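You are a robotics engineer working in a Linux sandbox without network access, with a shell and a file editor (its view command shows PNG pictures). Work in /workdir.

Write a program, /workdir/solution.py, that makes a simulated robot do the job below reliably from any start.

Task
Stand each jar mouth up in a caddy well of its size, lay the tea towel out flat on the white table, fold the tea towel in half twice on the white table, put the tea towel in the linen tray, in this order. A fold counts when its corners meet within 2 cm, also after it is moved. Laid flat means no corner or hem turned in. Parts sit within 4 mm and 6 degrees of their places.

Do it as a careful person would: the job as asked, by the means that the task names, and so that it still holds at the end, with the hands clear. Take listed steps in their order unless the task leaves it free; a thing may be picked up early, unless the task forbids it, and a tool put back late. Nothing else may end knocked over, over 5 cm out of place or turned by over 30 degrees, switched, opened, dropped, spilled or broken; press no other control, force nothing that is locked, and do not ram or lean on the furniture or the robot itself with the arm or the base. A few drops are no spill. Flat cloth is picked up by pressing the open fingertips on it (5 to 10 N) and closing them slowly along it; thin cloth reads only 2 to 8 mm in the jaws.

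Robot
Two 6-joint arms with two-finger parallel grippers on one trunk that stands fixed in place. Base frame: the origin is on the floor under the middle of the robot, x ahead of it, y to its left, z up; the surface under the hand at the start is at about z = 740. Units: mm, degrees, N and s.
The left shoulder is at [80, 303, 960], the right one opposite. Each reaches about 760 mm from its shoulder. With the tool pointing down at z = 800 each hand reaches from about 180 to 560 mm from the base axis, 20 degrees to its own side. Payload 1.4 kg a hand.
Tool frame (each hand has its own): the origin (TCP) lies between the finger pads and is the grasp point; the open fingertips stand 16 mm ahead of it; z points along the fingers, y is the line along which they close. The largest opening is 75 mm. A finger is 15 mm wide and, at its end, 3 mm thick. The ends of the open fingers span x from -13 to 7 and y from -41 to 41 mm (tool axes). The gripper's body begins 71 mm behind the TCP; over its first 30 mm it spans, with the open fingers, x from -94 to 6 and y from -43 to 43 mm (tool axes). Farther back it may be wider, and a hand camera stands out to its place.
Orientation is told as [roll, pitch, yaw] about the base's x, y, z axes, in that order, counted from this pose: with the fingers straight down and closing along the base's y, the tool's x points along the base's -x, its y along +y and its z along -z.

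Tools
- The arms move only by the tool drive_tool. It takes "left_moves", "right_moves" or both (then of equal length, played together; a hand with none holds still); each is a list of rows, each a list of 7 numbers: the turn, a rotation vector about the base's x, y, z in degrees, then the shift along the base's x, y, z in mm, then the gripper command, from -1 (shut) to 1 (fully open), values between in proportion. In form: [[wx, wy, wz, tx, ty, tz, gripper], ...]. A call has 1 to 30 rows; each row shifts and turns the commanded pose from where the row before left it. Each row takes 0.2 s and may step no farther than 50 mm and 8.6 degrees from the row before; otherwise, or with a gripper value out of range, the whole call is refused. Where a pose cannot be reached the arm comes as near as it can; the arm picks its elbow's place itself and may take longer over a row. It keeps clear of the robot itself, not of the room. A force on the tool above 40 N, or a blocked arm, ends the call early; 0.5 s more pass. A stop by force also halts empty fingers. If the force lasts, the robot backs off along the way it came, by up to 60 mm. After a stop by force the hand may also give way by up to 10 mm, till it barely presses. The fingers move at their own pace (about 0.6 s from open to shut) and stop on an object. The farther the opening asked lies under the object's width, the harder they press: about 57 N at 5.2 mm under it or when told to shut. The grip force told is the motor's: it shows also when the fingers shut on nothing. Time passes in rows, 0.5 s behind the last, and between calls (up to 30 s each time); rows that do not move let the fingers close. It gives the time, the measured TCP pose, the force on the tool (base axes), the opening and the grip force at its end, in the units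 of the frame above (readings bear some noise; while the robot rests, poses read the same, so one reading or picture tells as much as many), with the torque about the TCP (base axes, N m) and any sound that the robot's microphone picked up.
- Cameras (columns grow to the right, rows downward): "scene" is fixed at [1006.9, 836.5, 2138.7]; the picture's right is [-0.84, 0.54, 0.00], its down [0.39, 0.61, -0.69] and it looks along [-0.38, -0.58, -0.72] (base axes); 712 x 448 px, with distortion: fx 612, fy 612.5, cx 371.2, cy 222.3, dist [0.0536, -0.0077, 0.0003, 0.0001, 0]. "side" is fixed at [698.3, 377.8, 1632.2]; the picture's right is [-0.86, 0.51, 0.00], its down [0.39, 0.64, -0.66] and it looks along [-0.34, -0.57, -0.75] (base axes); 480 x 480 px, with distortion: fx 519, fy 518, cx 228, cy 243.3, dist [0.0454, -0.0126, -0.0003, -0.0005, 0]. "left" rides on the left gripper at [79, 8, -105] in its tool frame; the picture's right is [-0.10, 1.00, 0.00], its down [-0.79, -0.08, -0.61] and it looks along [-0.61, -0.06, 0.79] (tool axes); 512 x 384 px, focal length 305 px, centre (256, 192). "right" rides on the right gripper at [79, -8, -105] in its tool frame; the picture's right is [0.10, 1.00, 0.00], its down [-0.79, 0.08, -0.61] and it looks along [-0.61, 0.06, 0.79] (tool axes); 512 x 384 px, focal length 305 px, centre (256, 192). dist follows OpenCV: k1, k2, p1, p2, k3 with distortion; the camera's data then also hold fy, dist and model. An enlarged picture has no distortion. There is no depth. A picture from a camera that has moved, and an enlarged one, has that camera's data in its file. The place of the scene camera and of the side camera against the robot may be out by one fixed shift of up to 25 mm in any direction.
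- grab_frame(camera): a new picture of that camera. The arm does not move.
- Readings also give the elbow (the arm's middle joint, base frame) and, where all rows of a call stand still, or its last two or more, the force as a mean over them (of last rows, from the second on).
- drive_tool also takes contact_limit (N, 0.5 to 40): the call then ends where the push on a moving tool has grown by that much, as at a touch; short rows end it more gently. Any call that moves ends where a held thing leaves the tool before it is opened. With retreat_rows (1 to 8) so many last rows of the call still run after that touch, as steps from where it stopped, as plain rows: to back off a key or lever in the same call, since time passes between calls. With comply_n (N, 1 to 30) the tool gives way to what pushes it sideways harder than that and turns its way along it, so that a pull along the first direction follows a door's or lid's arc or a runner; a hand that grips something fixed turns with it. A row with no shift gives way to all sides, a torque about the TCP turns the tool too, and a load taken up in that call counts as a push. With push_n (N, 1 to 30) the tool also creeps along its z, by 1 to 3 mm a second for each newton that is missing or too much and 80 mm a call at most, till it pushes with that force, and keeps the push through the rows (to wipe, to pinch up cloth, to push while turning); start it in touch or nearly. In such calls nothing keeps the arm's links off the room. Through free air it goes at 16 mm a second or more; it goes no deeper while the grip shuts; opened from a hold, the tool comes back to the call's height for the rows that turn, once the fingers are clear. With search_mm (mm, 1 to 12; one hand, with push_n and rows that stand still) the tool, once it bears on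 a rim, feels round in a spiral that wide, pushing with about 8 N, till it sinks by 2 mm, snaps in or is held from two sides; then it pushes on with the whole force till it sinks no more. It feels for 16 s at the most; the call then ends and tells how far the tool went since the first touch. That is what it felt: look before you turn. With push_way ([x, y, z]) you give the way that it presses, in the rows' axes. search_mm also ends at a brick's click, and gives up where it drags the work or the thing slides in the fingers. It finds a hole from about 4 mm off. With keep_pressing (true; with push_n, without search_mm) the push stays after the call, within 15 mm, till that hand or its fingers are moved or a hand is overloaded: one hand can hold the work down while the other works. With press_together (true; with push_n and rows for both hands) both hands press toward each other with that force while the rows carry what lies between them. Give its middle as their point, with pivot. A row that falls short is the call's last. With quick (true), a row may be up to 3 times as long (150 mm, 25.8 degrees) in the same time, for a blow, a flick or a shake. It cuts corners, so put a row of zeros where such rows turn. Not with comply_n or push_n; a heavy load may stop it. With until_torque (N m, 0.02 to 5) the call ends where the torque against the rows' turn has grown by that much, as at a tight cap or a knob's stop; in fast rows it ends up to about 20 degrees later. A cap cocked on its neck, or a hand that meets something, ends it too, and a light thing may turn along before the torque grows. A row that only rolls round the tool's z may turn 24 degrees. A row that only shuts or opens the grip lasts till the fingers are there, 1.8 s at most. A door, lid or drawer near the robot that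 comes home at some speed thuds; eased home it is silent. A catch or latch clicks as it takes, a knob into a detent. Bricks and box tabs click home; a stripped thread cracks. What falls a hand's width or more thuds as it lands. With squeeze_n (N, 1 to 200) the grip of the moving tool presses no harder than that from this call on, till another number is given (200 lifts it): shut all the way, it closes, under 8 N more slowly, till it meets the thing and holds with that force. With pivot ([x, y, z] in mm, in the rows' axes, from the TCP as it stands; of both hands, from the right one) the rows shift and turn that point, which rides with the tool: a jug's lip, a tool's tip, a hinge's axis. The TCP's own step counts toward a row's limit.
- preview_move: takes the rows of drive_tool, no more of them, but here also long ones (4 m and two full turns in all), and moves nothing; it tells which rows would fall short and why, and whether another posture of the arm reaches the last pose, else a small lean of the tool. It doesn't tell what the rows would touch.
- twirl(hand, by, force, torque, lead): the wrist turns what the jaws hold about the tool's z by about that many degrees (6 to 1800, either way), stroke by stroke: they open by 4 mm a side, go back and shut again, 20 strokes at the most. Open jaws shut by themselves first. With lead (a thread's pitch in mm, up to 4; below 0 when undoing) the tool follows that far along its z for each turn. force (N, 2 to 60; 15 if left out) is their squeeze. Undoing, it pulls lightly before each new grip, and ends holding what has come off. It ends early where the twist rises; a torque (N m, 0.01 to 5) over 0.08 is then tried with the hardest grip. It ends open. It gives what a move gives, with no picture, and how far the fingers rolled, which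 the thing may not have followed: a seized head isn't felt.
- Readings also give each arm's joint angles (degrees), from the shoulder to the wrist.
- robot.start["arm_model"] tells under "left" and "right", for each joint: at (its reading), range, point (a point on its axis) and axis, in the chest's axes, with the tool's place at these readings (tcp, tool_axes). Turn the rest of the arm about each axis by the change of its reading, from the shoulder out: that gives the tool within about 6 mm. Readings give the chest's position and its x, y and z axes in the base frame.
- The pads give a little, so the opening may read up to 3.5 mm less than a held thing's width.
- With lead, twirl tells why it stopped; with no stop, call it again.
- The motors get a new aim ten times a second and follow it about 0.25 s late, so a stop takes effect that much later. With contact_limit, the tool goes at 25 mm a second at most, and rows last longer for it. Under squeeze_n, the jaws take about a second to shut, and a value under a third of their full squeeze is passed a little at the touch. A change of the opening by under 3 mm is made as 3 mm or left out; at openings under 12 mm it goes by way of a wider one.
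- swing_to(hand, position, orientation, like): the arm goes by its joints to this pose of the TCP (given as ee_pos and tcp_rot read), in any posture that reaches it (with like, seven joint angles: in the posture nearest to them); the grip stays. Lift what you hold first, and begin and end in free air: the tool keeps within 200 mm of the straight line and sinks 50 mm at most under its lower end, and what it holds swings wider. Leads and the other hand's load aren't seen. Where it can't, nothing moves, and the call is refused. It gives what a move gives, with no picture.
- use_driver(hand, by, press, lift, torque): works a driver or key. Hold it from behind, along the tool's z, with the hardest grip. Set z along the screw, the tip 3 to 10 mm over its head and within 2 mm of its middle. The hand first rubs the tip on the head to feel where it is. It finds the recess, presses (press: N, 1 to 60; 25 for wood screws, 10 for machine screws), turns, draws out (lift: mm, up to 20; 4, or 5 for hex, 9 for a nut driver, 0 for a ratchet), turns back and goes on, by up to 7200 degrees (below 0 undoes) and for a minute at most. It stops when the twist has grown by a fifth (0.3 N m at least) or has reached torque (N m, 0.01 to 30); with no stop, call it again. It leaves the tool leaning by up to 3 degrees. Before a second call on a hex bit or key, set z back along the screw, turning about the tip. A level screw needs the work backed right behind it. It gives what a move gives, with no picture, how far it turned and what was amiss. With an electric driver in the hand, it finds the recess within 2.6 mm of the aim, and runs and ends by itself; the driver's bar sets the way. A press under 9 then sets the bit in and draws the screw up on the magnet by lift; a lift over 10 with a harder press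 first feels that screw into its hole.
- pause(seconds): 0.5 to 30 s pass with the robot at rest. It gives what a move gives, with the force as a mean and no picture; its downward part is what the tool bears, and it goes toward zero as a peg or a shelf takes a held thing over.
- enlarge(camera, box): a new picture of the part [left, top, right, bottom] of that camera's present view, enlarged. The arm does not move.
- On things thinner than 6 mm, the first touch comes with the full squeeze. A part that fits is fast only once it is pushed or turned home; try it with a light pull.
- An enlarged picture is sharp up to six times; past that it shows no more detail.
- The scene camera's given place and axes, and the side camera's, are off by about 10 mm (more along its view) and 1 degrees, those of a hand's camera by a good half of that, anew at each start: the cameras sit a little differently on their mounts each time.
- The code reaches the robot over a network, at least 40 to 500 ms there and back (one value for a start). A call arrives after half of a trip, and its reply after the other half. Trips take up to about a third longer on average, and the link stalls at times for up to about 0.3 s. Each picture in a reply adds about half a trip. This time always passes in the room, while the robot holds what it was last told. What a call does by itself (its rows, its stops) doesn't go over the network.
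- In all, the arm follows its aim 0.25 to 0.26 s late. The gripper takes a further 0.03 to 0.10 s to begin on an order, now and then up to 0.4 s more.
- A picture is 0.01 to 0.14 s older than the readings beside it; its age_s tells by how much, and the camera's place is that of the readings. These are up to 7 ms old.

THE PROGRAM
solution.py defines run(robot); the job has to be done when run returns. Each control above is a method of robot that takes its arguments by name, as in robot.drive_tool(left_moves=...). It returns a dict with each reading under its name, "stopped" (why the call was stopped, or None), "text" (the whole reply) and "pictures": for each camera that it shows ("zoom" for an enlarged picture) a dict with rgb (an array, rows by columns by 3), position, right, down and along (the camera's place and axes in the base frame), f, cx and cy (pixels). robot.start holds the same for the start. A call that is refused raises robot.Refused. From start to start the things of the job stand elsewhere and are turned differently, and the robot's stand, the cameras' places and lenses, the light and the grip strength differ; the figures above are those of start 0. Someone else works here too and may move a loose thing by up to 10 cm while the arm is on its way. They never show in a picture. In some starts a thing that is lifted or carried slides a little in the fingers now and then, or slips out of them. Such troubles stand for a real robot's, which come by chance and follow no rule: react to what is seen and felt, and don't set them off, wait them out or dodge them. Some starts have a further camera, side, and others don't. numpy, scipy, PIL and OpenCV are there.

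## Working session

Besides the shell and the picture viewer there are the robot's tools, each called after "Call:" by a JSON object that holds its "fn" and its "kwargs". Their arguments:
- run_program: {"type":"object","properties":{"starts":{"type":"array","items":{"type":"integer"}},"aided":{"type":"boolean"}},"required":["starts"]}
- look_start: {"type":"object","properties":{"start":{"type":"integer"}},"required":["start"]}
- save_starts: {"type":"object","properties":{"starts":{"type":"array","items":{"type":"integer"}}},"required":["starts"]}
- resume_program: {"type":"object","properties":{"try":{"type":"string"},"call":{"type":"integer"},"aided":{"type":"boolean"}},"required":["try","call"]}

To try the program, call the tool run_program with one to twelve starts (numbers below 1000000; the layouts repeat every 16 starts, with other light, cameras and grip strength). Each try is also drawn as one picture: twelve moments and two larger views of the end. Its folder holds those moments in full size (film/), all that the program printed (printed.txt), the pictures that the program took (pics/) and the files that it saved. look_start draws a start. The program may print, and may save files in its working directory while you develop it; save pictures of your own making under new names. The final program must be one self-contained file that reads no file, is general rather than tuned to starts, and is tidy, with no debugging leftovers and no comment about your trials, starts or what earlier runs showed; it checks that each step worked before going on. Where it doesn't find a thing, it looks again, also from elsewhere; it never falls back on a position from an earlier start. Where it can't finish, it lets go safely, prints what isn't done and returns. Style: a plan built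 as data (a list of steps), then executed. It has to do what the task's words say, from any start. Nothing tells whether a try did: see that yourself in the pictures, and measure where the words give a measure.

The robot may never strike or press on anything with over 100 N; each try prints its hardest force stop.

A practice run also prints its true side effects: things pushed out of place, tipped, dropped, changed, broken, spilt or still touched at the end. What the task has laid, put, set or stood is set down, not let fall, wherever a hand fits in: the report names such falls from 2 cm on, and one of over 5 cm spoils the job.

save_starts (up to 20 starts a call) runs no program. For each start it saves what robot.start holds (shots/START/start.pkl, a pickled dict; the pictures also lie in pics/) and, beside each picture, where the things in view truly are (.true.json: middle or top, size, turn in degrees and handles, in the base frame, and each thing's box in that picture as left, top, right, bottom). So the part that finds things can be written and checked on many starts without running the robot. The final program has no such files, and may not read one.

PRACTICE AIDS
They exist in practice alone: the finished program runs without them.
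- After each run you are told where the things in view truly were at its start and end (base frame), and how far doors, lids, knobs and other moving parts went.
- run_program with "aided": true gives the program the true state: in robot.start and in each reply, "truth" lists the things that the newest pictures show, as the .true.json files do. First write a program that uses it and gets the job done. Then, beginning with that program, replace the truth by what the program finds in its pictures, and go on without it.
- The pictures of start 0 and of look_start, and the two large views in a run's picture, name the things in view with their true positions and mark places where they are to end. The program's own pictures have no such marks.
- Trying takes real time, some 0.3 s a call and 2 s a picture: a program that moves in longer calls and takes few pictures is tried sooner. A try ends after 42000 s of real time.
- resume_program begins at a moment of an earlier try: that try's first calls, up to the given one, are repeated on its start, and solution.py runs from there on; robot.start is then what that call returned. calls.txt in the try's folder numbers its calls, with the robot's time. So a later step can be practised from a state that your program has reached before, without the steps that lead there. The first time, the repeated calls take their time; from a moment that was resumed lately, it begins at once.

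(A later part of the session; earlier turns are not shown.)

```bash
cd /workdir; cat dev/fake.py | head -40; cat > dev/x_smoke.py <<'EOF'
exec(open('/workdir/dev/x_full.py').read())
def experiment(robot):
    st=take_over(robot,'/workdir/runs/026_start1/t325.pk'); robot.known['tea towel']=pickle.load(open('/workdir/runs/026_start1/t325.pk','rb'))[1]['tea towel']; instrument(robot,st)
    w=TowelWork(st); st.room.towel=np.array([[450.,0]])+square_steps(150,50)[:,:2]
    say(FLAT.fits(w.towel),w.lies_flat(),w.ways); w.haul(spreads(st,w.towel,w.true_corners(),w.held)); w.haul([tip_spreads(st,w.towel,np.array(w.towel.tips()[:2]))])
    w.ways=np.array([[.7,.7,0]]); w.fold(halvings,halving_cost,0); say(w.ways)
    w.towel.corners=at_height([[400,-100],[400+310,-100],[710,90],[400,90]],740.)-[90,0,0]; w.ways=np.array([[.7,.7,0],[0,-1,0]]); w.fold(doublings,partial(doubling_cost,5),0); say(w.ways)
    w.towel.corners=at_height([[400,-100],[555,-100],[555,90],[400,90]],740.); w.ways=np.array([[.7,.7,0],[0,-1,0],[1,0,0]]); w.haul_in_place(towings,towing_cost,0); say(w.ways)
    w.towel.corners=at_height([[300,-100],[490,-100],[490,55],[300,55]],740.); w.ways=np.array([[.7,.7,0],[-1,0,0],[0,-1,0]]); w.haul_in_place(towings,towing_cost,0); say(w.ways)
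    c=w.oblong.loose_corners(740.); say(c)
    w.haul([nudges(st,c[0],np.array([20.,3]),4)])
EOF
python3 build.py x_smoke.py; timeout 500 python3 dev/fake.py 1 runs/026_start1/t325.pk 2>&1 | tail -20; cat /tmp/fake*/out.txt 2>/dev/null | cut -c1-220 | tail -60
```

```text
"""Smoke test: a kinematic stand-in robot that draws only the caddy."""
import sys,os,runpy,pickle,numpy as np,cv2
sys.path.insert(0,'/workdir/dev'); import sol,truth,t14
from scipy.spatial.transform import Rotation
class R:
    class Refused(Exception): pass
    def __init__(s,n):
        s.start=pickle.load(open(f'/workdir/shots/{n}/start.pkl','rb')); s.start['truth']=truth.things(n); s.r={k:v for k,v in s.start.items() if k!='pictures'}
        s.arms={h:sol.Arm(h,s.r) for h in('left','right')}; s.pose={h:a.forward(a.read) for h,a in s.arms.items()}
        if len(sys.argv)>2: s.pose={a.name:a.forward(a.aim) for a in pickle.load(open('/workdir/'+sys.argv[2],'rb'))[0].arms}
        s.room=t14.fake_station(n).room; s.r['text']=''
        c=s.start['truth'][0]; s.cad=sol.Landmark.caddy([*c['centre'][:2],np.radians(c['yaw']+90)])
    def drive_tool(s,**k):
        for h in s.arms:
            p,R_=s.pose[h]
            for row in k.get(h+'_moves',[]):
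                assert np.linalg.norm(row[:3])<=8.6 and np.linalg.norm(row[3:6])<=50,row
                p=p+row[3:6]; R_=sol.from_rotvec(np.radians(row[:3]))@R_; s.r[h+'_width']=(row[6]+1)*37.5; s.r['time']+=.2
            s.r[h+'_width']=max(s.r[h+'_width'],3.2)
            for j in s.room.jars:
                if abs(s.r[h+'_width']-(2*j.kind.radius-14))<.1: s.r[h+'_width']=2*j.kind.radius-1
            s.pose[h]=p,R_; s.r[h+'_ee_pos']=p; s.r[h+'_tcp_rot']=Rotation.from_matrix(R_@np.diag([-1,1,-1])).as_euler('xyz',degrees=True)
        return dict(s.r)
    def enlarge(s,camera,box=None):
        P=dict(s.start['pictures'][camera]); H,W=P['rgb'].shape[:2]; P.pop('dist',0)
        if camera in s.arms:
            p,R_=s.pose[camera]; a,b=sol.CAMERA_MOUNT[camera]; P['position']=p+R_@a; P['right'],P['down'],P['along']=(R_@b).T
        if box:
            z=min(W/(box[2]-box[0]),H/(box[3]-box[1])); P['f']*=z; P['cx']=W/2+(P['cx']-(box[0]+box[2])/2)*z; P['cy']=H/2+(P['cy']-(box[1]+box[3])/2)*z
        im=np.full((H,W,3),120,np.uint8)
        def poly(X,c):
            d=(X-P['position'])@np.array([P['right'],P['down'],P['along']]).T
            if d[:,2].min()>10: cv2.fillPoly(im,[((d[:,:2]/d[:,2:]*P['f']+[P['cx']-.5,P['cy']-.5])*16).astype(np.int32)],c,cv2.LINE_AA,4)
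        def line(X,c,w):
            d=(X-P['position'])@np.array([P['right'],P['down'],P['along']]).T
            if d[:,2].min()>10: cv2.polylines(im,[((d[:,:2]/d[:,2:]*P['f']+[P['cx']-.5,P['cy']-.5])*16).astype(np.int32)],True,c,max(1,int(w*P['f']/d[:,2].mean())),cv2.LINE_AA,4)
        for u in np.linspace(-465,465,7)[:-1]:
            for v in np.linspace(-290,290,5)[:-1]: poly(s.room.table.to_room(np.array([[u,v,740],[u+155,v,740],[u+155,v+145,740],[u,v+145,740]])),(210,210,210))
        line(s.room.tray.corners-[0,0,10],(60,60,60),12)
        TW=sol.Landmark([*(s.room.table.middle[:2]-[80,-60]),1.6],np.array([150.,190]),741,[]); poly(TW.corners,(80,105,140))
3459 lines
[133 172s r15 c19] ENTER 1 [ 0. -0.  0.] True
[134 174s r15 c19] twist_to (array([ -2.,   2., -28.]), (array([ 127., -133.,  -34.]), 0, [360.0, 380.0], -68.0), array([-0.3, -1.4,  0.5]))
[134 174s r15 c19] SEAT True
[138 177s r15 c19] RELEASED (array([ 127., -133.,  -34.]), 0, [360.0, 380.0], -68.0)
[138 177s r15 c19] PLAN large [554.06 121.66 740.  ] 2 left [ 20.   -19.85  15.75] 17.0
[145 182s r15 c19] picked 55.0 0.0 [21.23  0.   58.32]
[147 189s r15 c19] lookout [-20.  80.  38.]
[148 189s r16 c19] measure_caddy (array([ 0. ,  0.6, -0.3]), 0.5)
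[154 196s r16 c20] twist_to (array([ 3.,  5., -9.]), (array([  61., -160.,  -48.]), 0, [360.0, 380.0], -68.0), array([-0.3, -1.4,  0.5]))
[155 199s r16 c20] twist_to (array([  3.,   3., -15.]), (array([  61., -160.,  -48.]), 0, [360.0, 380.0], -68.0), array([-0.3, -1.4,  0.5]))
[156 199s r16 c20] ENTER 0 [4.   0.13 0.  ] True
[157 201s r16 c20] twist_to (array([ 3.,  3., 14.]), (array([  61., -160.,  -48.]), 0, [360.0, 380.0], -68.0), array([-0.3, -1.4,  0.5]))
[161 205s r16 c20] twist_to (array([ 1., -5., -9.]), (array([  61., -160.,  -48.]), 0, [360.0, 380.0], -68.0), array([-0.3, -1.4,  0.5]))
[162 209s r16 c20] twist_to (array([  1.,  -3., -15.]), (array([  61., -160.,  -48.]), 0, [360.0, 380.0], -68.0), array([-0.3, -1.4,  0.5]))
[163 209s r16 c20] ENTER 1 [ 0. -0.  0.] True
[164 210s r16 c20] twist_to (array([  1.,  -3., -28.]), (array([  61., -160.,  -48.]), 0, [360.0, 380.0], -68.0), array([-0.3, -1.4,  0.5]))
[164 210s r16 c20] SEAT True
[168 213s r16 c20] RELEASED (array([  61., -160.,  -48.]), 0, [360.0, 380.0], -68.0)
[169 216s r16 c20] SAVED jars after call 169
[169 216s r16 c20] END maxrss 187
[15 19s r6 c7] see_towel ('t015', 'area 0.80 seen 1.00', 'sides', array([384., 284., 298., 274.]), 'true', array([157., 127., 138.,  97.]), array([ 3., 16., 47.,  1.]), 'err', array([180., 140., 181.,  97.]), 0.23)
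[19 35s r11 c12] follow [('l', array([ 2.3,  2.3, -7.6]), -0.6), ('r', array([  0.6,   6.7, -10.8]), 0.2)]
[20 38s r11 c12] send [('l', 2, 0.2), ('r', 2, 0.1)]
[22 38s r14 c15] pinch ('c24.7 gap63 l [300  65]>[283 189] r [ 328 -218]>[ 283 -148]', [(2, 0.2, array([  2.,   2., -11.])), (2, 0.1, array([ -4., -17., -14.]))])
[24 51s r14 c15] advance (312, 312, [2, 2])
[25 53s r14 c15] advance (338, 338, [2, 2])
[28 62s r14 c15] carry ([(2, array([ 0., -0.,  0.])), (2, array([-0., -0.,  0.]))], [[427, -8, 743], [350, -144, 756], [405, -34, 787], [479, 73, 741]])
[32 66s r14 c15] release ([[427, -8, 743], [350, -144, 756], [405, -34, 787], [479, 73, 741]], 0.23)
[47 91s r19 c20] see_towel ('t047', 'area 0.73 seen 0.98', 'sides', array([377., 259., 293., 250.]), 'true', array([157., 127., 138.,  97.]), array([ 3., 16., 47.,  1.]), 'err', array([169., 124., 174.,  91.]), 0.23)
[47 91s r19 c20] SAVED t047 after call 47
[52 110s r21 c22] follow [('r', array([-13. ,  -0.5, -18.2]), 0.2), ('l', array([ -9.2,   2.8, -15.4]), -0.6)]
[54 116s r21 c22] follow [('r', array([-13.1,  -0.4, -18.8]), 0.2), ('l', array([ -9.1,   2.7, -15.9]), -0.6)]
[55 118s r21 c22] send [('r', 2, 0.1), ('l', 2, 0.2)]
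[57 118s r24 c25] pinch ('c5.1 gap48 r [ 550 -160]>[ 376 -233] l [521 108]>[342  90]', [(2, 0.1, array([  1.,  -5., -21.])), (2, 0.2, array([ -2.,   1., -18.]))])
[60 121s r24 c25]     [ 538. -166.  759.] [[427, -8, 743], [350, -144, 756], [405, -34, 787], [479, 73, 741]]
[63 124s r24 c25]     [ 502. -181.  799.] [[427, -8, 743], [350, -144, 756], [405, -34, 787], [479, 73, 741]]
[66 127s r24 c25]     [ 463. -197.  817.] [[427, -8, 743], [350, -144, 756], [405, -34, 787], [479, 73, 741]]
[69 130s r24 c25]     [ 423. -213.  797.] [[427, -8, 743], [350, -144, 756], [405, -34, 787], [479, 73, 741]]
[72 133s r24 c25]     [ 390. -227.  765.] [[427, -8, 743], [350, -144, 756], [405, -34, 787], [479, 73, 741]]
[75 135s r24 c25]     [ 376. -233.  760.] [[427, -8, 743], [350, -144, 756], [405, -34, 787], [479, 73, 741]]
[78 136s r24 c25]     [ 376. -233.  760.] [[427, -8, 743], [350, -144, 756], [405, -34, 787], [479, 73, 741]]
[82 142s r24 c25] release ([[427, -8, 743], [350, -144, 756], [405, -34, 787], [479, 73, 741]], 0.23)
[84 142s r24 c25]     [ 344. -246.  833.] [[427, -8, 743], [350, -144, 756], [405, -34, 787], [479, 73, 741]]
[99 164s r29 c30] see_towel ('t099', 'area 0.78 seen 1.00', 'sides', array([396., 273., 299., 263.]), 'true', array([157., 127., 138.,  97.]), array([ 3., 16., 47.,  1.]), 'err', array([178., 140., 182., 100.]), 0.23)
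[99 164s r29 c30] SAVED t099 after call 99
[103 172s r30 c31] follow [('r', array([-3.2, -1. , -9.8]), 0.2)]
[104 173s r30 c31] send [('r', 2, 0.1)]
[105 173s r32 c33] pinch ('c1.2 gap999 r [ 455 -189]>[427  87]', [(2, 0.1, array([ -3.,  -1., -13.]))])
[108 175s r33 c33]     [ 454. -170.  768.] [[427, -8, 743], [350, -144, 756], [405, -34, 787], [479, 73, 741]]
[111 176s r33 c33]     [ 448. -112.  826.] [[427, -8, 743], [350, -144, 756], [405, -34, 787], [479, 73, 741]]
[114 178s r33 c33]     [442. -51. 854.] [[427, -8, 743], [350, -144, 756], [405, -34, 787], [479, 73, 741]]
[117 179s r33 c34]     [435.  13. 824.] [[427, -8, 743], [350, -144, 756], [405, -34, 787], [479, 73, 741]]
[120 180s r33 c34]     [430.  66. 776.] [[427, -8, 743], [350, -144, 756], [405, -34, 787], [479, 73, 741]]
[123 182s r33 c34]     [428.  88. 760.] [[427, -8, 743], [350, -144, 756], [405, -34, 787], [479, 73, 741]]
[126 182s r33 c34]     [428.  88. 760.] [[427, -8, 743], [350, -144, 756], [405, -34, 787], [479, 73, 741]]
[129 185s r33 c34] release ([[427, -8, 743], [350, -144, 756], [405, -34, 787], [479, 73, 741]], 0.23)
[131 185s r33 c34]     [424. 123. 833.] [[427, -8, 743], [350, -144, 756], [405, -34, 787], [479, 73, 741]]
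[137 192s r35 c36] see_towel ('t137', 'area 0.81 seen 1.00', 'sides', array([329., 273., 334., 285.]), 'true', array([157., 127., 138.,  97.]), array([ 3., 16., 47.,  1.]), 'err', array([201.,  74., 198., 109.]), 0.23)
[137 192s r35 c36] SAVED t137 after call 137
[137 192s r35 c36] END maxrss 308
```

```bash
cd /workdir; tail -8 dev/fake.py | cut -c1-200; cat dev/smoke.sh; f=$(ls -t /tmp/*/out.txt | head -1); echo $f; cut -c1-200 $f | tail -40
```

```text
            for z,r in j.kind.rings: line(j.foot+sol.at_height(r*sol.heading(np.arange(0,6.28,.2)),z),(90,90,90),.7)
        for X in s.cad.outlines[0].points.reshape(4,-1,3): poly(s.cad.to_room(X),(90,70,40))
        P['rgb']=im; return {'pictures':{('zoom' if box else camera):P},'stopped':None}
    grab_frame=enlarge
    def swing_to(s,**k): return dict(s.r)
    pause=swing_to
os.makedirs('/tmp/fake_start'+sys.argv[1],exist_ok=True); os.chdir('/tmp/fake_start'+sys.argv[1])
G=runpy.run_path('/workdir/solution.py'); G['FRICTION_LAG'][:]=1e-6; G['FRICTION_PER_LOAD'][:]=0; G['SAG_PER_LOAD'][:]=0; G['GEAR_PLAY'][:]=0; g=G['run'].__globals__; mj=g['measure_jar']; g['measure_j
#!/bin/bash
cd /workdir; cp dev/x_r.py dev/x_smoke2.py; cat >> dev/x_smoke2.py <<F
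_k=[0]; _see=see_towel
def see_towel(st,near=None):
    t=_see(st,near); k=_k[0]; _k[0]+=1
    box=lambda m,a,b,ang: at_height(m+np.array([[-a,b],[-a,-b],[a,-b],[a,b]])@turn_about(2,ang*DEG)[:2,:2].T,740.)
    t.corners=[box([455,10],194,155,-5),box([490,10],155,95,90),box([470,-60],155,95,${A:-5}),box([545,-60],80,95,${A:-5}),box(st.room.tray.middle[:2],80,95,90)][min(k,4)]
    t.outline=np.linspace(t.corners,np.roll(t.corners,-1,0),40).swapaxes(0,1).reshape(-1,3); t.middle=t.corners.mean(0); return t
F
python3 build.py x_smoke2.py; timeout 500 python3 dev/fake.py 1 runs/026_start1/t325.pk 2>&1 | tail -5; cat /tmp/fake_start1/out.txt | grep -v "^\[.*\[\[" | tail -${1:-8} | cut -c1-200;  python3 build.py x_r.py
/tmp/fake_start1/out.txt
[165 1201s r28 c28] sight ('left', array([15.,  8.]), 'true corners', [[113.0, 43.0], [168.0, 176.0]])
[223 1798s r28 c28] pinch ([[-94, -15, 275], [-110, -70, 288]], [('r', 3.2, 0), ('l', 3.2, 0)], [[498, -9, 5], [476, -156, 15], [518, -58, 59], [550, 125, 1]], [149, 194, 144, 116, 76, 291])
[232 1885s r28 c28] carry ([[-36, 16, 182], [-123, 19, 126]], [('r', 3.2, 0), ('l', 3.2, 0)], [[498, -9, 5], [476, -156, 15], [518, -58, 59], [550, 125, 1]], [149, 194, 144, 116, 76, 291])
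[239 1935s r28 c28] done [[498, -9, 5], [476, -156, 15], [518, -58, 59], [550, 125, 1]] [149, 194, 144, 116, 76, 291]  
[239 1935s r28 c28] [[0.71 0.69 0.  ]
 [1.   0.   0.  ]]
[246 1946s r29 c29] SAVED t246 after call 246
[246 1946s r29 c29] see_towel ('t246', 'area 0.54 seen 1.00 rag 12', 'sides', array([183., 368., 188., 340.]), 'true', [149, 194, 144, 116, 76, 291], array([ 5., 15., 59.,  1.]), 'err', array([151., 2
[246 1946s r36 c36] HAUL Doubling HOOK c19.3 gap51 turn-1 l [464  62]>[581  85] r [451 -58]>[563 -56]
[250 1958s r37 c37] sight ('left', array([0., 0.]), 'true corners', [[190.0, 99.0], [242.0, -35.0]])
[250 1958s r37 c37] HAUL Hooking HOOK c8.6 gap21 turn-59 l [377 142]>[464  62] r [322  38]>[324  54]
[253 1974s r37 c37] haul TROUBLE the right arm has no clear way
[253 1974s r37 c37] haul TROUBLE the right arm has no clear way
[255 1975s r37 c37] [[ 0.7  0.7  0. ]
 [ 0.  -1.   0. ]]
[263 1991s r38 c39] SAVED t263 after call 263
[263 1991s r38 c39] see_towel ('t263', 'area 0.22 seen 1.00 rag 97', 'sides', array([230., 208., 230., 208.]), 'true', [149, 194, 144, 116, 76, 291], array([ 5., 15., 59.,  1.]), 'err', array([ 46., 1
[263 1991s r39 c39] better_places [(4, array([426., -87.]), -80), (4, array([425., -27.]), -80)]
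[263 1991s r40 c40] HAUL Slide WIDE_TOUCH c2.6 gap999 turn-113 l [477  -5]>[424 -26]
[301 2177s r41 c41] done [[498, -9, 5], [476, -156, 15], [518, -58, 59], [550, 125, 1]] [149, 194, 144, 116, 76, 291]  
[301 2177s r41 c41] [[ 0.37 -0.92  0.  ]
 [-0.92  0.39  0.  ]
 [-0.39 -0.92  0.  ]]
[309 2195s r42 c42] SAVED t309 after call 309
[309 2195s r42 c42] see_towel ('t309', 'area 0.77 seen 1.00 rag 35', 'sides', array([270., 343., 259., 384.]), 'true', [149, 194, 144, 116, 76, 291], array([ 5., 15., 59.,  1.]), 'err', array([146., 1
[309 2195s r43 c43] HAUL Haul TOWING c1.9 gap999 turn0 r [395 -66]>[ 448 -406]
[342 2310s r44 c44] pinch ([[-106, -22, 377]], [('r', 3.2, 0)], [[498, -9, 5], [476, -156, 15], [518, -58, 59], [550, 125, 1]], [149, 194, 144, 116, 76, 291])
[345 2322s r44 c44] carry ([[11, 105, 105]], [('r', 3.2, 0)], [[498, -9, 5], [476, -156, 15], [518, -58, 59], [550, 125, 1]], [149, 194, 144, 116, 76, 291])
[348 2328s r44 c44] done [[498, -9, 5], [476, -156, 15], [518, -58, 59], [550, 125, 1]] [149, 194, 144, 116, 76, 291]  
[348 2328s r44 c44] [[ 0.7  0.7  0. ]
 [-1.   0.   0. ]
 [ 0.  -1.   0. ]]
[365 2375s r46 c46] SAVED t365 after call 365
[365 2375s r46 c46] see_towel ('t365', 'area 0.60 seen 1.00 rag 15', 'sides', array([177., 367., 222., 372.]), 'true', [149, 194, 144, 116, 76, 291], array([ 5., 15., 59.,  1.]), 'err', array([172., 1
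[365 2375s r46 c46] [Patch(corner=array([653.24, 145.97, 748.  ]), hems=array([[ 0.03, -1.  ,  0.  ],
       [-1.  , -0.03, -0.  ]]), pale=array([0.68, 0.72, 0.  ]), spot=(26, 26), half=48)]
[365 2375s r46 c46] HAUL Nudge NUDGE c17.3 gap999 turn0 l [641 141]>[641 141]
[371 2389s r47 c47] sight ('left', array([0., 0.]), 'true corners', [[18.0, 104.0], [150.0, 160.0]])
[409 2577s r48 c48] done [[498, -9, 5], [476, -156, 15], [518, -58, 59], [550, 125, 1]] [149, 194, 144, 116, 76, 291]  
[409 2577s r48 c48] END maxrss 323
```

```bash
cd /workdir; python3 build.py x_r.py; echo 0 > /tmp/variant
```

```text
3456 lines
```

Call:
{"fn": "resume_program", "kwargs": {"try": "076_start34", "call": 343, "aided": true}}

```text
start 34: the program ran to its end; ended at 800 s after 69 calls; force stops 0; side effects: none; picture: runs/088_start34/film.png
truly, at the start (base frame, mm): jar caddy middle [389.0, 342.0, 757.0], turned 92.0 degrees; small washed jar middle [615.0, 170.0, 773.0], turned -111.0 degrees; small washed jar middle [284.0, 156.0, 773.0], turned 18.0 degrees; large washed jar middle [715.0, 222.0, 787.0], turned -6.0 degrees; large washed jar middle [373.0, 167.0, 787.0], turned 144.0 degrees; tea towel middle [504.0, -32.0, 761.0], its own corners [[509.0, 8.0, 741.0], [428.0, -138.0, 760.0], [465.0, -55.0, 798.0], [590.0, 75.0, 741.0]], 24% lying open; white table top [492.0, -35.0, 740.0], turned 90.0 degrees; tray top [392.0, -355.0, 744.0], turned -90.0 degrees; linen tray middle [392.0, -355.0, 752.0], turned -90.0 degrees
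truly, at the end (base frame, mm): jar caddy middle [386.0, 343.0, 757.0], turned 93.0 degrees; small washed jar middle [495.0, 348.0, 783.0], turned -92.0 degrees; small washed jar middle [434.0, 346.0, 783.0], turned 92.0 degrees; large washed jar middle [364.0, 342.0, 797.0], turned 41.0 degrees; large washed jar middle [285.0, 339.0, 797.0], turned 168.0 degrees; tea towel middle [402.0, 98.0, 745.0], its own corners [[512.0, 148.0, 746.0], [490.0, 174.0, 742.0], [504.0, 157.0, 742.0], [505.0, 148.0, 741.0]], 27% lying open; white table top [492.0, -35.0, 740.0], turned 90.0 degrees; tray top [392.0, -355.0, 744.0], turned -90.0 degrees
```

```bash
cd /workdir; cut -c1-250 runs/088_start34/out.txt | grep -v SAVED; ls runs/088_start34
```

```text
[2 670s r2 c0] VARIANT 0
[9 677s r10 c2] see_towel ('t009', 'area 0.24 seen 1.00 rag 17', 'sides', array([147., 163., 181., 204.]), 'true', [39, 12, 14, 20, 23, 28], array([11.,  3.,  2.,  1.]), 'err', array([39., 23., 19., 31.]), 0.27)
[12 687s r17 c2] top_layer 23 -4 at [454. 134.] top [23. -4.] true c3[14, 0] c2[1, 1] c1[-8, 19] c0[21, -5]
[12 687s r17 c2] HAUL Nudge NUDGE c0.3 gap999 turn0 l [474 119]>[474 119]
[16 691s r22 c3] sight ('left', array([ 2., -2.]), 'true corners', [[-1.0, -1.0], [-8.0, 5.0]])
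[22 703s r63 c3] done [[467, 135, 6], [439, 117, 1], [456, 132, 1], [467, 130, 1]] [34, 11, 7, 23, 12, 31]  ('local', [[12, -2, 4], [-18, 5, -1], [1, 2, -1], [6, -5, -1]])
[28 714s r74 c5] see_towel ('t028', 'area 0.25 seen 1.00 rag 14', 'sides', array([152., 171., 177., 205.]), 'true', [34, 11, 7, 23, 12, 31], array([6., 1., 1., 1.]), 'err', array([27., 20., 17., 28.]), 0.28)
[31 724s r80 c5] top_layer 26 -4 at [438. 135.] top [26. -4.] true c1[4, 18] c2[19, 0] c3[30, -1] c0[29, -6]
[31 724s r81 c5] HAUL Nudge NUDGE c0.3 gap999 turn0 l [459 122]>[459 122]
[35 732s r88 c6] sight ('left', array([ 2.9, -2.9]), 'true corners', [[2.0, -2.0], [4.0, 3.0]])
[41 744s r130 c6] done [[458, 138, 6], [430, 118, 1], [449, 132, 2], [459, 131, 1]] [35, 10, 9, 24, 12, 32]  ('local', [[12, -1, 4], [-19, 5, -2], [1, 1, 0], [6, -5, -2]])
[47 752s r138 c7] see_towel ('t047', 'area 0.25 seen 1.00 rag 23', 'sides', array([146., 165., 183., 209.]), 'true', [35, 10, 9, 24, 12, 32], array([6., 1., 2., 1.]), 'err', array([27., 27., 22., 31.]), 0.27)
[50 759s r142 c8] top_layer 23 0 at [435. 144.] top [23.  0.] true c1[2, 26] c3[27, 6] c2[17, 8] c0[24, -1]
[50 759s r142 c8] align TROUBLE the corners of the folded tea towel do not meet
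[54 766s r149 c9] better_places [(4, array([391., 107.]), -90), (4, array([392.,  47.]), -90)]
[54 766s r149 c10] HAUL Slide WIDE_TOUCH c2.3 gap999 turn-106 l [501  18]>[390 106]
[63 792s r220 c11] done [[510, 151, 6], [488, 177, 2], [502, 160, 2], [503, 151, 1]] [34, 9, 9, 22, 13, 30]  ('local', [[2, -10, 3], [2, 17, -1], [0, -1, -1], [-5, -6, -2]])
[69 799s r228 c12] see_towel ('t069', 'area 0.23 seen 1.00 rag 17', 'sides', array([188., 160., 192., 139.]), 'true', [34, 9, 9, 22, 13, 30], array([6., 2., 2., 1.]), 'err', array([16., 23.,  9., 17.]), 0.27)
Traceback (most recent call last):
  File "solution.py", line 3326, in run
    try: experiment(SPY)
         ~~~~~~~~~~^^^^^
  File "solution.py", line 3455, in experiment
    w.stow(); st.park(); say('END',*state(st))
    ~~~~~~^^
  File "solution.py", line 3242, in stow
    locate_tray(station, self.towel.views)
    ~~~~~~~~~~~^^^^^^^^^^^^^^^^^^^^^^^^^^^
  File "solution.py", line 1587, in locate_tray
    raise Trouble("the linen tray is not in sight")
sol.Trouble: the linen tray is not in sight

[69 799s r228 c13] END maxrss 194
calls.txt
corners.png
film
film.png
log.pk
out.txt
pics
printed.txt
solution.py
t009.pk
t009.png
t028.pk
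t028.png
t047.pk
t047.png
t069.pk
t069.png
```

View /workdir/runs/088_start34/corners.png

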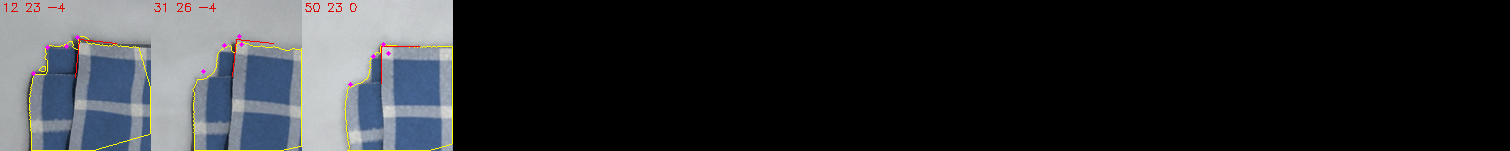

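```bash
cd /workdir; cat > /tmp/e.py <<'EOF'
import sys; sys.path.insert(0,'/workdir/dev'); from ed import *
F='70_towel_see.py'
sub(F,('''class Corner:
    """A corner''','''@dataclass
class Ledge:
    """Cloth that sticks out by `width` from under the second hem of the top layer, at `place` along that hem."""
    top: Patch
    width: float
    place: float


class Corner:
    """A corner'''),
('''        """The corner of the uppermost layer, and how far it lies short of the outline's along each hem."""''','''        """The corner of the uppermost layer."""'''),
('''        top, _ = max(fits, key=lambda fit: fit[1] - 0.004 * self.patch.own(fit[0].corner).sum())
        return top, self.patch.own(top.corner)
''','''        return max(fits, key=lambda fit: fit[1] - 0.004 * self.patch.own(fit[0].corner).sum())[0]

    def ledges(self):
        """The widest ledge near the corner beside each hem of the uppermost layer."""
        top, places = self.top_layer(), np.arange(0, 52, 4)
        for patch in (top, replace(top, hems=top.hems[::-1])):
            inward, along = patch.own(self.points).T
            widths = minimum_filter1d([-inward[abs(along - place) < 2].min(initial=0) for place in places], 5)[3:-2]
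            best = (widths - 0.15 * places[3:-2]).argmax()
            yield Ledge(patch, widths[best], places[3 + best])
'''))
sub('00_head.py',("gaussian_filter1d, median_filter","gaussian_filter1d, median_filter, minimum_filter1d"))
F='74_towel_steps.py'
between(F,"def nudges(","def towings(",'''def nudges(station, ledge, layers):
    """Ways to draw the uppermost of some layers out over a ledge."""
    top, pin = ledge.top, min(ledge.width - 5, 26)
    spot = top.corner + [NUDGE.opening / 2 + 1.5 - pin, ledge.place] @ top.hems - layers * LAYER / 2 * UP
    pull = partial(Pull, kind=replace(NUDGE, cant=1.5 * DEG * layers), track=np.array([spot] * 2), sweep=10 * UP,
                   outward=np.full(2, bearing(-top.hems[0])), mark=replace(top, spot=(45, 45), half=42))
    return [Option(reach_cost(station.room, arm, spot), [pull(arm)], Nudge) for arm in station.arms]


''')
between(F,"    def align(self, shape):","    def spread(self):",'''    def align(self, shape):
        """Nudges the top layer of the folded towel till it covers those under it, as long as that helps.

        Returns the ledges that are left at the loose corners.
        """
        station, totals = self.station, []
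        while self.is_folded(shape, slack=18):
            corners = self.oblong.loose_corners(station.room.floor(self.oblong.middle))
            ledges = [ledge for corner in corners for ledge in see_corner(station, corner).ledges()]
            widest = max(ledges, key=lambda ledge: ledge.width)
            totals.append(sum(ledge.width for ledge in ledges))
            options = nudges(station, widest, 2 ** shape.creases)
            if widest.width > ALIGNED and totals[-1] < min(totals[:-2], default=np.inf) - 3 and best_haul(station, options):
                self.haul([options])
            elif self.is_folded(shape) and widest.width < 21:
                return ledges
            else:
                break
        raise Trouble("the corners of the folded tea towel do not meet")

''')
sub(F,("offset = self.align(HALVED).sum(axis=0) @ self.oblong.axes[:, 1]","offset = sum(ledge.width * ledge.top.hems[0] for ledge in self.align(HALVED)) @ self.oblong.axes[:, 1]"),
("TRUE_CORNER, ALIGNED = 7.0, 10.0","TRUE_CORNER, ALIGNED = 7.0, 11.0"))
between(F,"        for attempt in range(8):\n            locate_tray",'        raise Trouble("the tea towel does not lie within','''        for attempt in range(9):
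            locate_tray(station, station.overlook(station.arms, room.tray.middle + square_steps(240, 60)))
            if not self.is_folded(QUARTERED, slack=18):
                raise Trouble("the folds have come apart")
            if room.tray.outside(self.towel.outline).max() < 0:
                self.align(QUARTERED)
                return
            self.haul_in_place(towings, towing_cost, attempt)
''')
K='/workdir/dev/kit3.py'
sub(K,("    trace('top_layer',lambda r,K:drawn(K,r[0],'%d %d'%tuple(r[1].round())),Corner)\n",
"    gen=Corner.ledges; Corner.ledges=lambda K:list(gen(K))\n    trace('ledges',lambda r,K:drawn(K,r[0].top,'%.0f@%d %.0f@%d'%(r[0].width,r[0].place,r[1].width,r[1].place)),Corner)\n"))
sub('/workdir/dev/x_full.py',("    trace('align',lambda r,*a:r.round().tolist(),TowelWork)\n","    trace('align',lambda r,*a:[round(l.width) for l in r],TowelWork)\n"))
sub('/workdir/dev/x_r.py',("trace('align',owner=TowelWork)","trace('align',lambda r,*a:[round(l.width) for l in r],TowelWork)"))
EOF
python3 /tmp/e.py; python3 build.py x_r.py
```

```text
3470 lines
```

Call:
{"fn": "resume_program", "kwargs": {"try": "076_start34", "call": 343, "aided": true}}

```text
start 34: the program ran to its end; ended at 1067 s after 201 calls; force stops 0; side effects: none; picture: runs/089_start34/film.png
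truly, at the start (base frame, mm): jar caddy middle [389.0, 342.0, 757.0], turned 92.0 degrees; small washed jar middle [615.0, 170.0, 773.0], turned -111.0 degrees; small washed jar middle [284.0, 156.0, 773.0], turned 18.0 degrees; large washed jar middle [715.0, 222.0, 787.0], turned -6.0 degrees; large washed jar middle [373.0, 167.0, 787.0], turned 144.0 degrees; tea towel middle [504.0, -32.0, 761.0], its own corners [[509.0, 8.0, 741.0], [428.0, -138.0, 760.0], [465.0, -55.0, 798.0], [590.0, 75.0, 741.0]], 24% lying open; white table top [492.0, -35.0, 740.0], turned 90.0 degrees; tray top [392.0, -355.0, 744.0], turned -90.0 degrees; linen tray middle [392.0, -355.0, 752.0], turned -90.0 degrees
truly, at the end (base frame, mm): jar caddy middle [386.0, 343.0, 757.0], turned 93.0 degrees; small washed jar middle [495.0, 348.0, 783.0], turned -92.0 degrees; small washed jar middle [434.0, 346.0, 783.0], turned 92.0 degrees; large washed jar middle [364.0, 342.0, 797.0], turned 41.0 degrees; large washed jar middle [285.0, 339.0, 797.0], turned 168.0 degrees; tea towel middle [384.0, -359.0, 748.0], its own corners [[497.0, -306.0, 749.0], [464.0, -284.0, 748.0], [477.0, -289.0, 746.0], [478.0, -290.0, 745.0]], 28% lying open; white table top [492.0, -35.0, 740.0], turned 90.0 degrees; tray top [392.0, -355.0, 744.0], turned -90.0 degrees; linen tray middle [392.0, -355.0, 752.0], turned -90.0 degrees
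```

```bash
cd /workdir; cut -c1-250 runs/089_start34/out.txt | grep -v SAVED
```

```text
[2 670s r1 c1] VARIANT 1
[9 677s r8 c2] see_towel ('t009', 'area 0.24 seen 1.00 rag 16', 'sides', array([144., 169., 180., 201.]), 'true', [39, 12, 14, 20, 23, 28], array([11.,  3.,  2.,  1.]), 'err', array([39., 20., 18., 31.]), 0.27)
[12 687s r14 c2] ledges 28@36 -0@12 at [446. 136.] top [31. -4.] true c3[23, 1] c2[10, 1] c1[0, 18] c0[30, -5]
[12 687s r15 c2] HAUL Nudge NUDGE c0.3 gap999 turn0 l [461 100]>[461 100]
[17 696s r22 c3] sight ('left', array([2., 2.]), 'true corners', [[-1.0, -0.0], [-8.0, 6.0]])
[23 708s r62 c4] done [[467, 137, 8], [441, 118, 1], [454, 133, 1], [465, 132, 1]] [33, 11, 9, 20, 15, 28]  ('local', [[13, -2, 5], [-17, 3, -2], [-1, 3, -2], [5, -4, -2]])
[29 717s r71 c5] see_towel ('t029', 'area 0.24 seen 1.00 rag 18', 'sides', array([154., 151., 176., 206.]), 'true', [33, 11, 9, 20, 15, 28], array([8., 1., 1., 1.]), 'err', array([19., 27., 12., 19.]), 0.27)
[32 726s r78 c5] ledges 20@40 -0@12 at [453. 139.] top [13. -2.] true c1[-6, 23] c2[3, 6] c3[14, 3] c0[14, -2]
[32 726s r78 c5] HAUL Nudge NUDGE c0.3 gap999 turn0 l [456  97]>[456  97]
[36 729s r84 c6] sight ('left', array([ 3., -0.]), 'true corners', [[1.0, -1.0], [1.0, 5.0]])
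[42 742s r125 c6] done [[460, 138, 7], [441, 119, 3], [457, 133, 1], [467, 132, 1]] [26, 10, 11, 21, 8, 29]  ('local', [[9, 2, 4], [-15, 2, 0], [1, 1, -2], [6, -5, -2]])
[48 750s r132 c8] see_towel ('t048', 'area 0.23 seen 1.00 rag 21', 'sides', array([157., 156., 153., 208.]), 'true', [26, 10, 11, 21, 8, 29], array([7., 3., 1., 1.]), 'err', array([ 9., 35., 15., 11.]), 0.27)
[54 769s r146 c8] ledges 13@40 -0@12 at [460. 138.] top [ 3. -3.] true c3[9, 3] c2[-1, 6] c1[-11, 23] c0[0, 0]
[54 769s r147 c8] HAUL Nudge NUDGE c0.3 gap999 turn0 l [459  99]>[459  99]
[59 781s r159 c9] sight ('left', array([1.8, 2.8]), 'true corners', [[-2.0, 3.0], [6.0, 6.0]])
[63 790s r183 c9] done [[457, 140, 4], [440, 119, 3], [457, 133, 1], [468, 132, 1]] [26, 11, 14, 21, 8, 31]  ('local', [[7, 4, 2], [-15, 2, 1], [1, 0, -1], [7, -7, -1]])
[69 797s r191 c10] see_towel ('t069', 'area 0.23 seen 1.00 rag 12', 'sides', array([159., 145., 163., 210.]), 'true', [26, 11, 14, 21, 8, 31], array([4., 3., 1., 1.]), 'err', array([ 5., 30., 12., 17.]), 0.26)
[72 804s r195 c11] ledges 9@36 -0@12 at [455. 137.] top [ 1. -1.] true c3[15, 1] c2[4, 4] c1[-8, 21] c0[2, -3]
[72 804s r195 c11] align TROUBLE the corners of the folded tea towel do not meet
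[76 812s r204 c12] better_places [(3, array([373., -74.]), -80), (3, array([352.,  26.]), -80)]
[76 812s r205 c13] HAUL Slide WIDE_TOUCH c2.4 gap999 turn-92 l [505  20]>[351  26]
[85 842s r287 c14] done [[475, 91, 6], [454, 105, 2], [469, 91, 1], [469, 80, 1]] [26, 11, 13, 21, 8, 29]  ('local', [[6, -5, 4], [0, 15, 0], [0, -2, -2], [-6, -8, -2]])
[95 855s r302 c16] see_towel ('t095', 'area 0.22 seen 1.00 rag 19', 'sides', array([181., 153., 186., 142.]), 'true', [26, 11, 13, 21, 8, 29], array([6., 2., 1., 1.]), 'err', array([ 8., 20.,  2., 10.]), 0.26)
[95 855s r303 c17] HAUL Haul TOWING c1.2 gap999 turn9 r [357 -10]>[ 388 -405]
[114 890s r424 c18] pinch ([[-1, 25, 16]], [('r', 3.6, 53)], [[471, 59, 8], [454, 92, 3], [468, 78, 1], [467, 67, 1]], [37, 11, 11, 20, 20, 28])
[115 894s r457 c18] carry ([[-2, 0, 2]], [('r', 3.6, 54)], [[503, -317, 7], [470, -275, 8], [483, -279, 6], [484, -281, 5]], [53, 2, 40, 14, 42, 16])
[118 900s r483 c18] done [[503, -315, 8], [470, -274, 8], [484, -278, 6], [484, -280, 5]] [52, 2, 39, 15, 41, 16]  ('local', [[28, 17, 1], [-13, -15, 1], [-9, -1, -1], [-7, -1, -2]])
[129 916s r500 c20] see_towel ('t129', 'area 0.23 seen 1.00 rag 19', 'sides', array([186., 151., 209., 130.]), 'true', [52, 2, 39, 15, 41, 16], array([8., 8., 6., 5.]), 'err', array([24., 42., 27., 26.]), 0.28)
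[136 938s r520 c20] ledges 33@40 -0@12 at [ 503. -280.] top [35. -4.] true c3[2, 19] c2[0, 19] c1[-2, 33] c0[35, -4]
[136 938s r520 c20] HAUL Nudge NUDGE c0.8 gap999 turn0 r [ 464 -302]>[ 464 -302]
[141 948s r530 c21] sight ('right', array([ 2.8, -5.9]), 'true corners', [[-0.0, 0.0], [-31.0, 24.0]])
[147 960s r591 c21] done [[505, -307, 8], [469, -277, 8], [483, -281, 6], [484, -283, 5]] [46, 2, 31, 15, 33, 16]  ('local', [[0, -23, 1], [-3, 15, 1], [2, 5, -1], [1, 3, -2]])
[154 972s r603 c23] see_towel ('t154', 'area 0.23 seen 1.00 rag 19', 'sides', array([191., 147., 208., 135.]), 'true', [46, 2, 31, 15, 33, 16], array([8., 8., 6., 5.]), 'err', array([12., 45., 31., 29.]), 0.28)
[158 983s r612 c23] ledges 20@32 -0@12 at [ 507. -289.] top [20. -1.] true c3[-2, 23] c2[-4, 24] c1[-5, 39] c0[18, -1]
[158 983s r612 c23] HAUL Nudge NUDGE c1.8 gap999 turn0 r [ 472 -307]>[ 472 -307]
[162 988s r619 c24] sight ('right', array([ 2., -2.]), 'true corners', [[-2.0, 0.0], [-22.0, 25.0]])
[169 1000s r682 c24] send TROUBLE something slipped from the fingers
[170 1002s r693 c24] done [[504, -300, 9], [468, -277, 9], [481, -281, 6], [482, -282, 5]] [42, 2, 28, 14, 29, 15]  ('local', [[4, -20, 2], [-4, 14, 2], [0, 4, -1], [0, 3, -2]])
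[176 1011s r702 c25] see_towel ('t176', 'area 0.22 seen 1.00 rag 14', 'sides', array([150., 178., 139., 203.]), 'true', [42, 2, 28, 14, 29, 15], array([9., 9., 6., 5.]), 'err', array([ 5., 38., 24., 23.]), 0.28)
[179 1019s r708 c25] ledges 14@36 -0@12 at [ 500. -286.] top [15. -2.] true c3[-2, 18] c2[-3, 19] c1[-6, 33] c0[14, -4]
[179 1019s r708 c26] HAUL Nudge NUDGE c0.6 gap999 turn0 r [ 463 -307]>[ 463 -307]
[183 1024s r715 c27] sight ('right', array([ 2. , -4.9]), 'true corners', [[-2.0, -2.0], [-16.0, 21.0]])
[189 1041s r814 c27] done [[502, -303, 9], [468, -281, 8], [481, -286, 6], [482, -287, 5]] [40, 2, 25, 14, 26, 16]  ('local', [[4, -18, 2], [-4, 13, 1], [0, 3, -1], [0, 2, -2]])
[196 1052s r826 c28] see_towel ('t196', 'area 0.22 seen 1.00 rag 11', 'sides', array([186., 151., 201., 129.]), 'true', [40, 2, 25, 14, 26, 16], array([9., 8., 6., 5.]), 'err', array([ 9., 34., 20., 19.]), 0.28)
[200 1064s r835 c28] ledges 11@32 -0@12 at [ 500. -291.] top [12. -2.] true c3[-2, 18] c2[-3, 19] c1[-7, 32] c0[11, -3]
[200 1064s r835 c28] align [11, 0]
[201 1067s r838 c28] END [[502, -303, 9], [468, -281, 8], [481, -286, 6], [482, -287, 5]] [40, 2, 25, 14, 26, 16]
[201 1067s r838 c28] END maxrss 195
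```

View /workdir/runs/089_start34/corners.png

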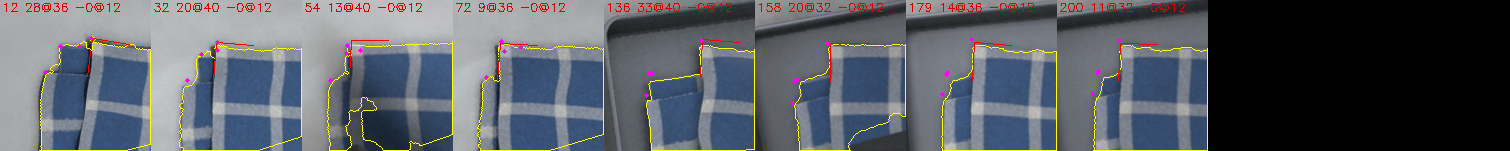

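```bash
cd /workdir; python3 - <<'EOF'
import cv2,numpy as np
r='runs/089_start34/'
ims=[cv2.imread(r+t+'.png')[100:350,100:350] for t in ('t009','t069','t095','t129','t196')]
ims=[cv2.resize(i,None,fx=1.3,fy=1.3) for i in ims]
f=cv2.imread(r+'film1.png'); a=np.hstack(ims); f=cv2.resize(f,(a.shape[1],int(f.shape[0]*a.shape[1]/f.shape[1])))
cv2.imwrite('view/a.png',np.vstack([a,f]))
EOF
```

```text
(no output)
```

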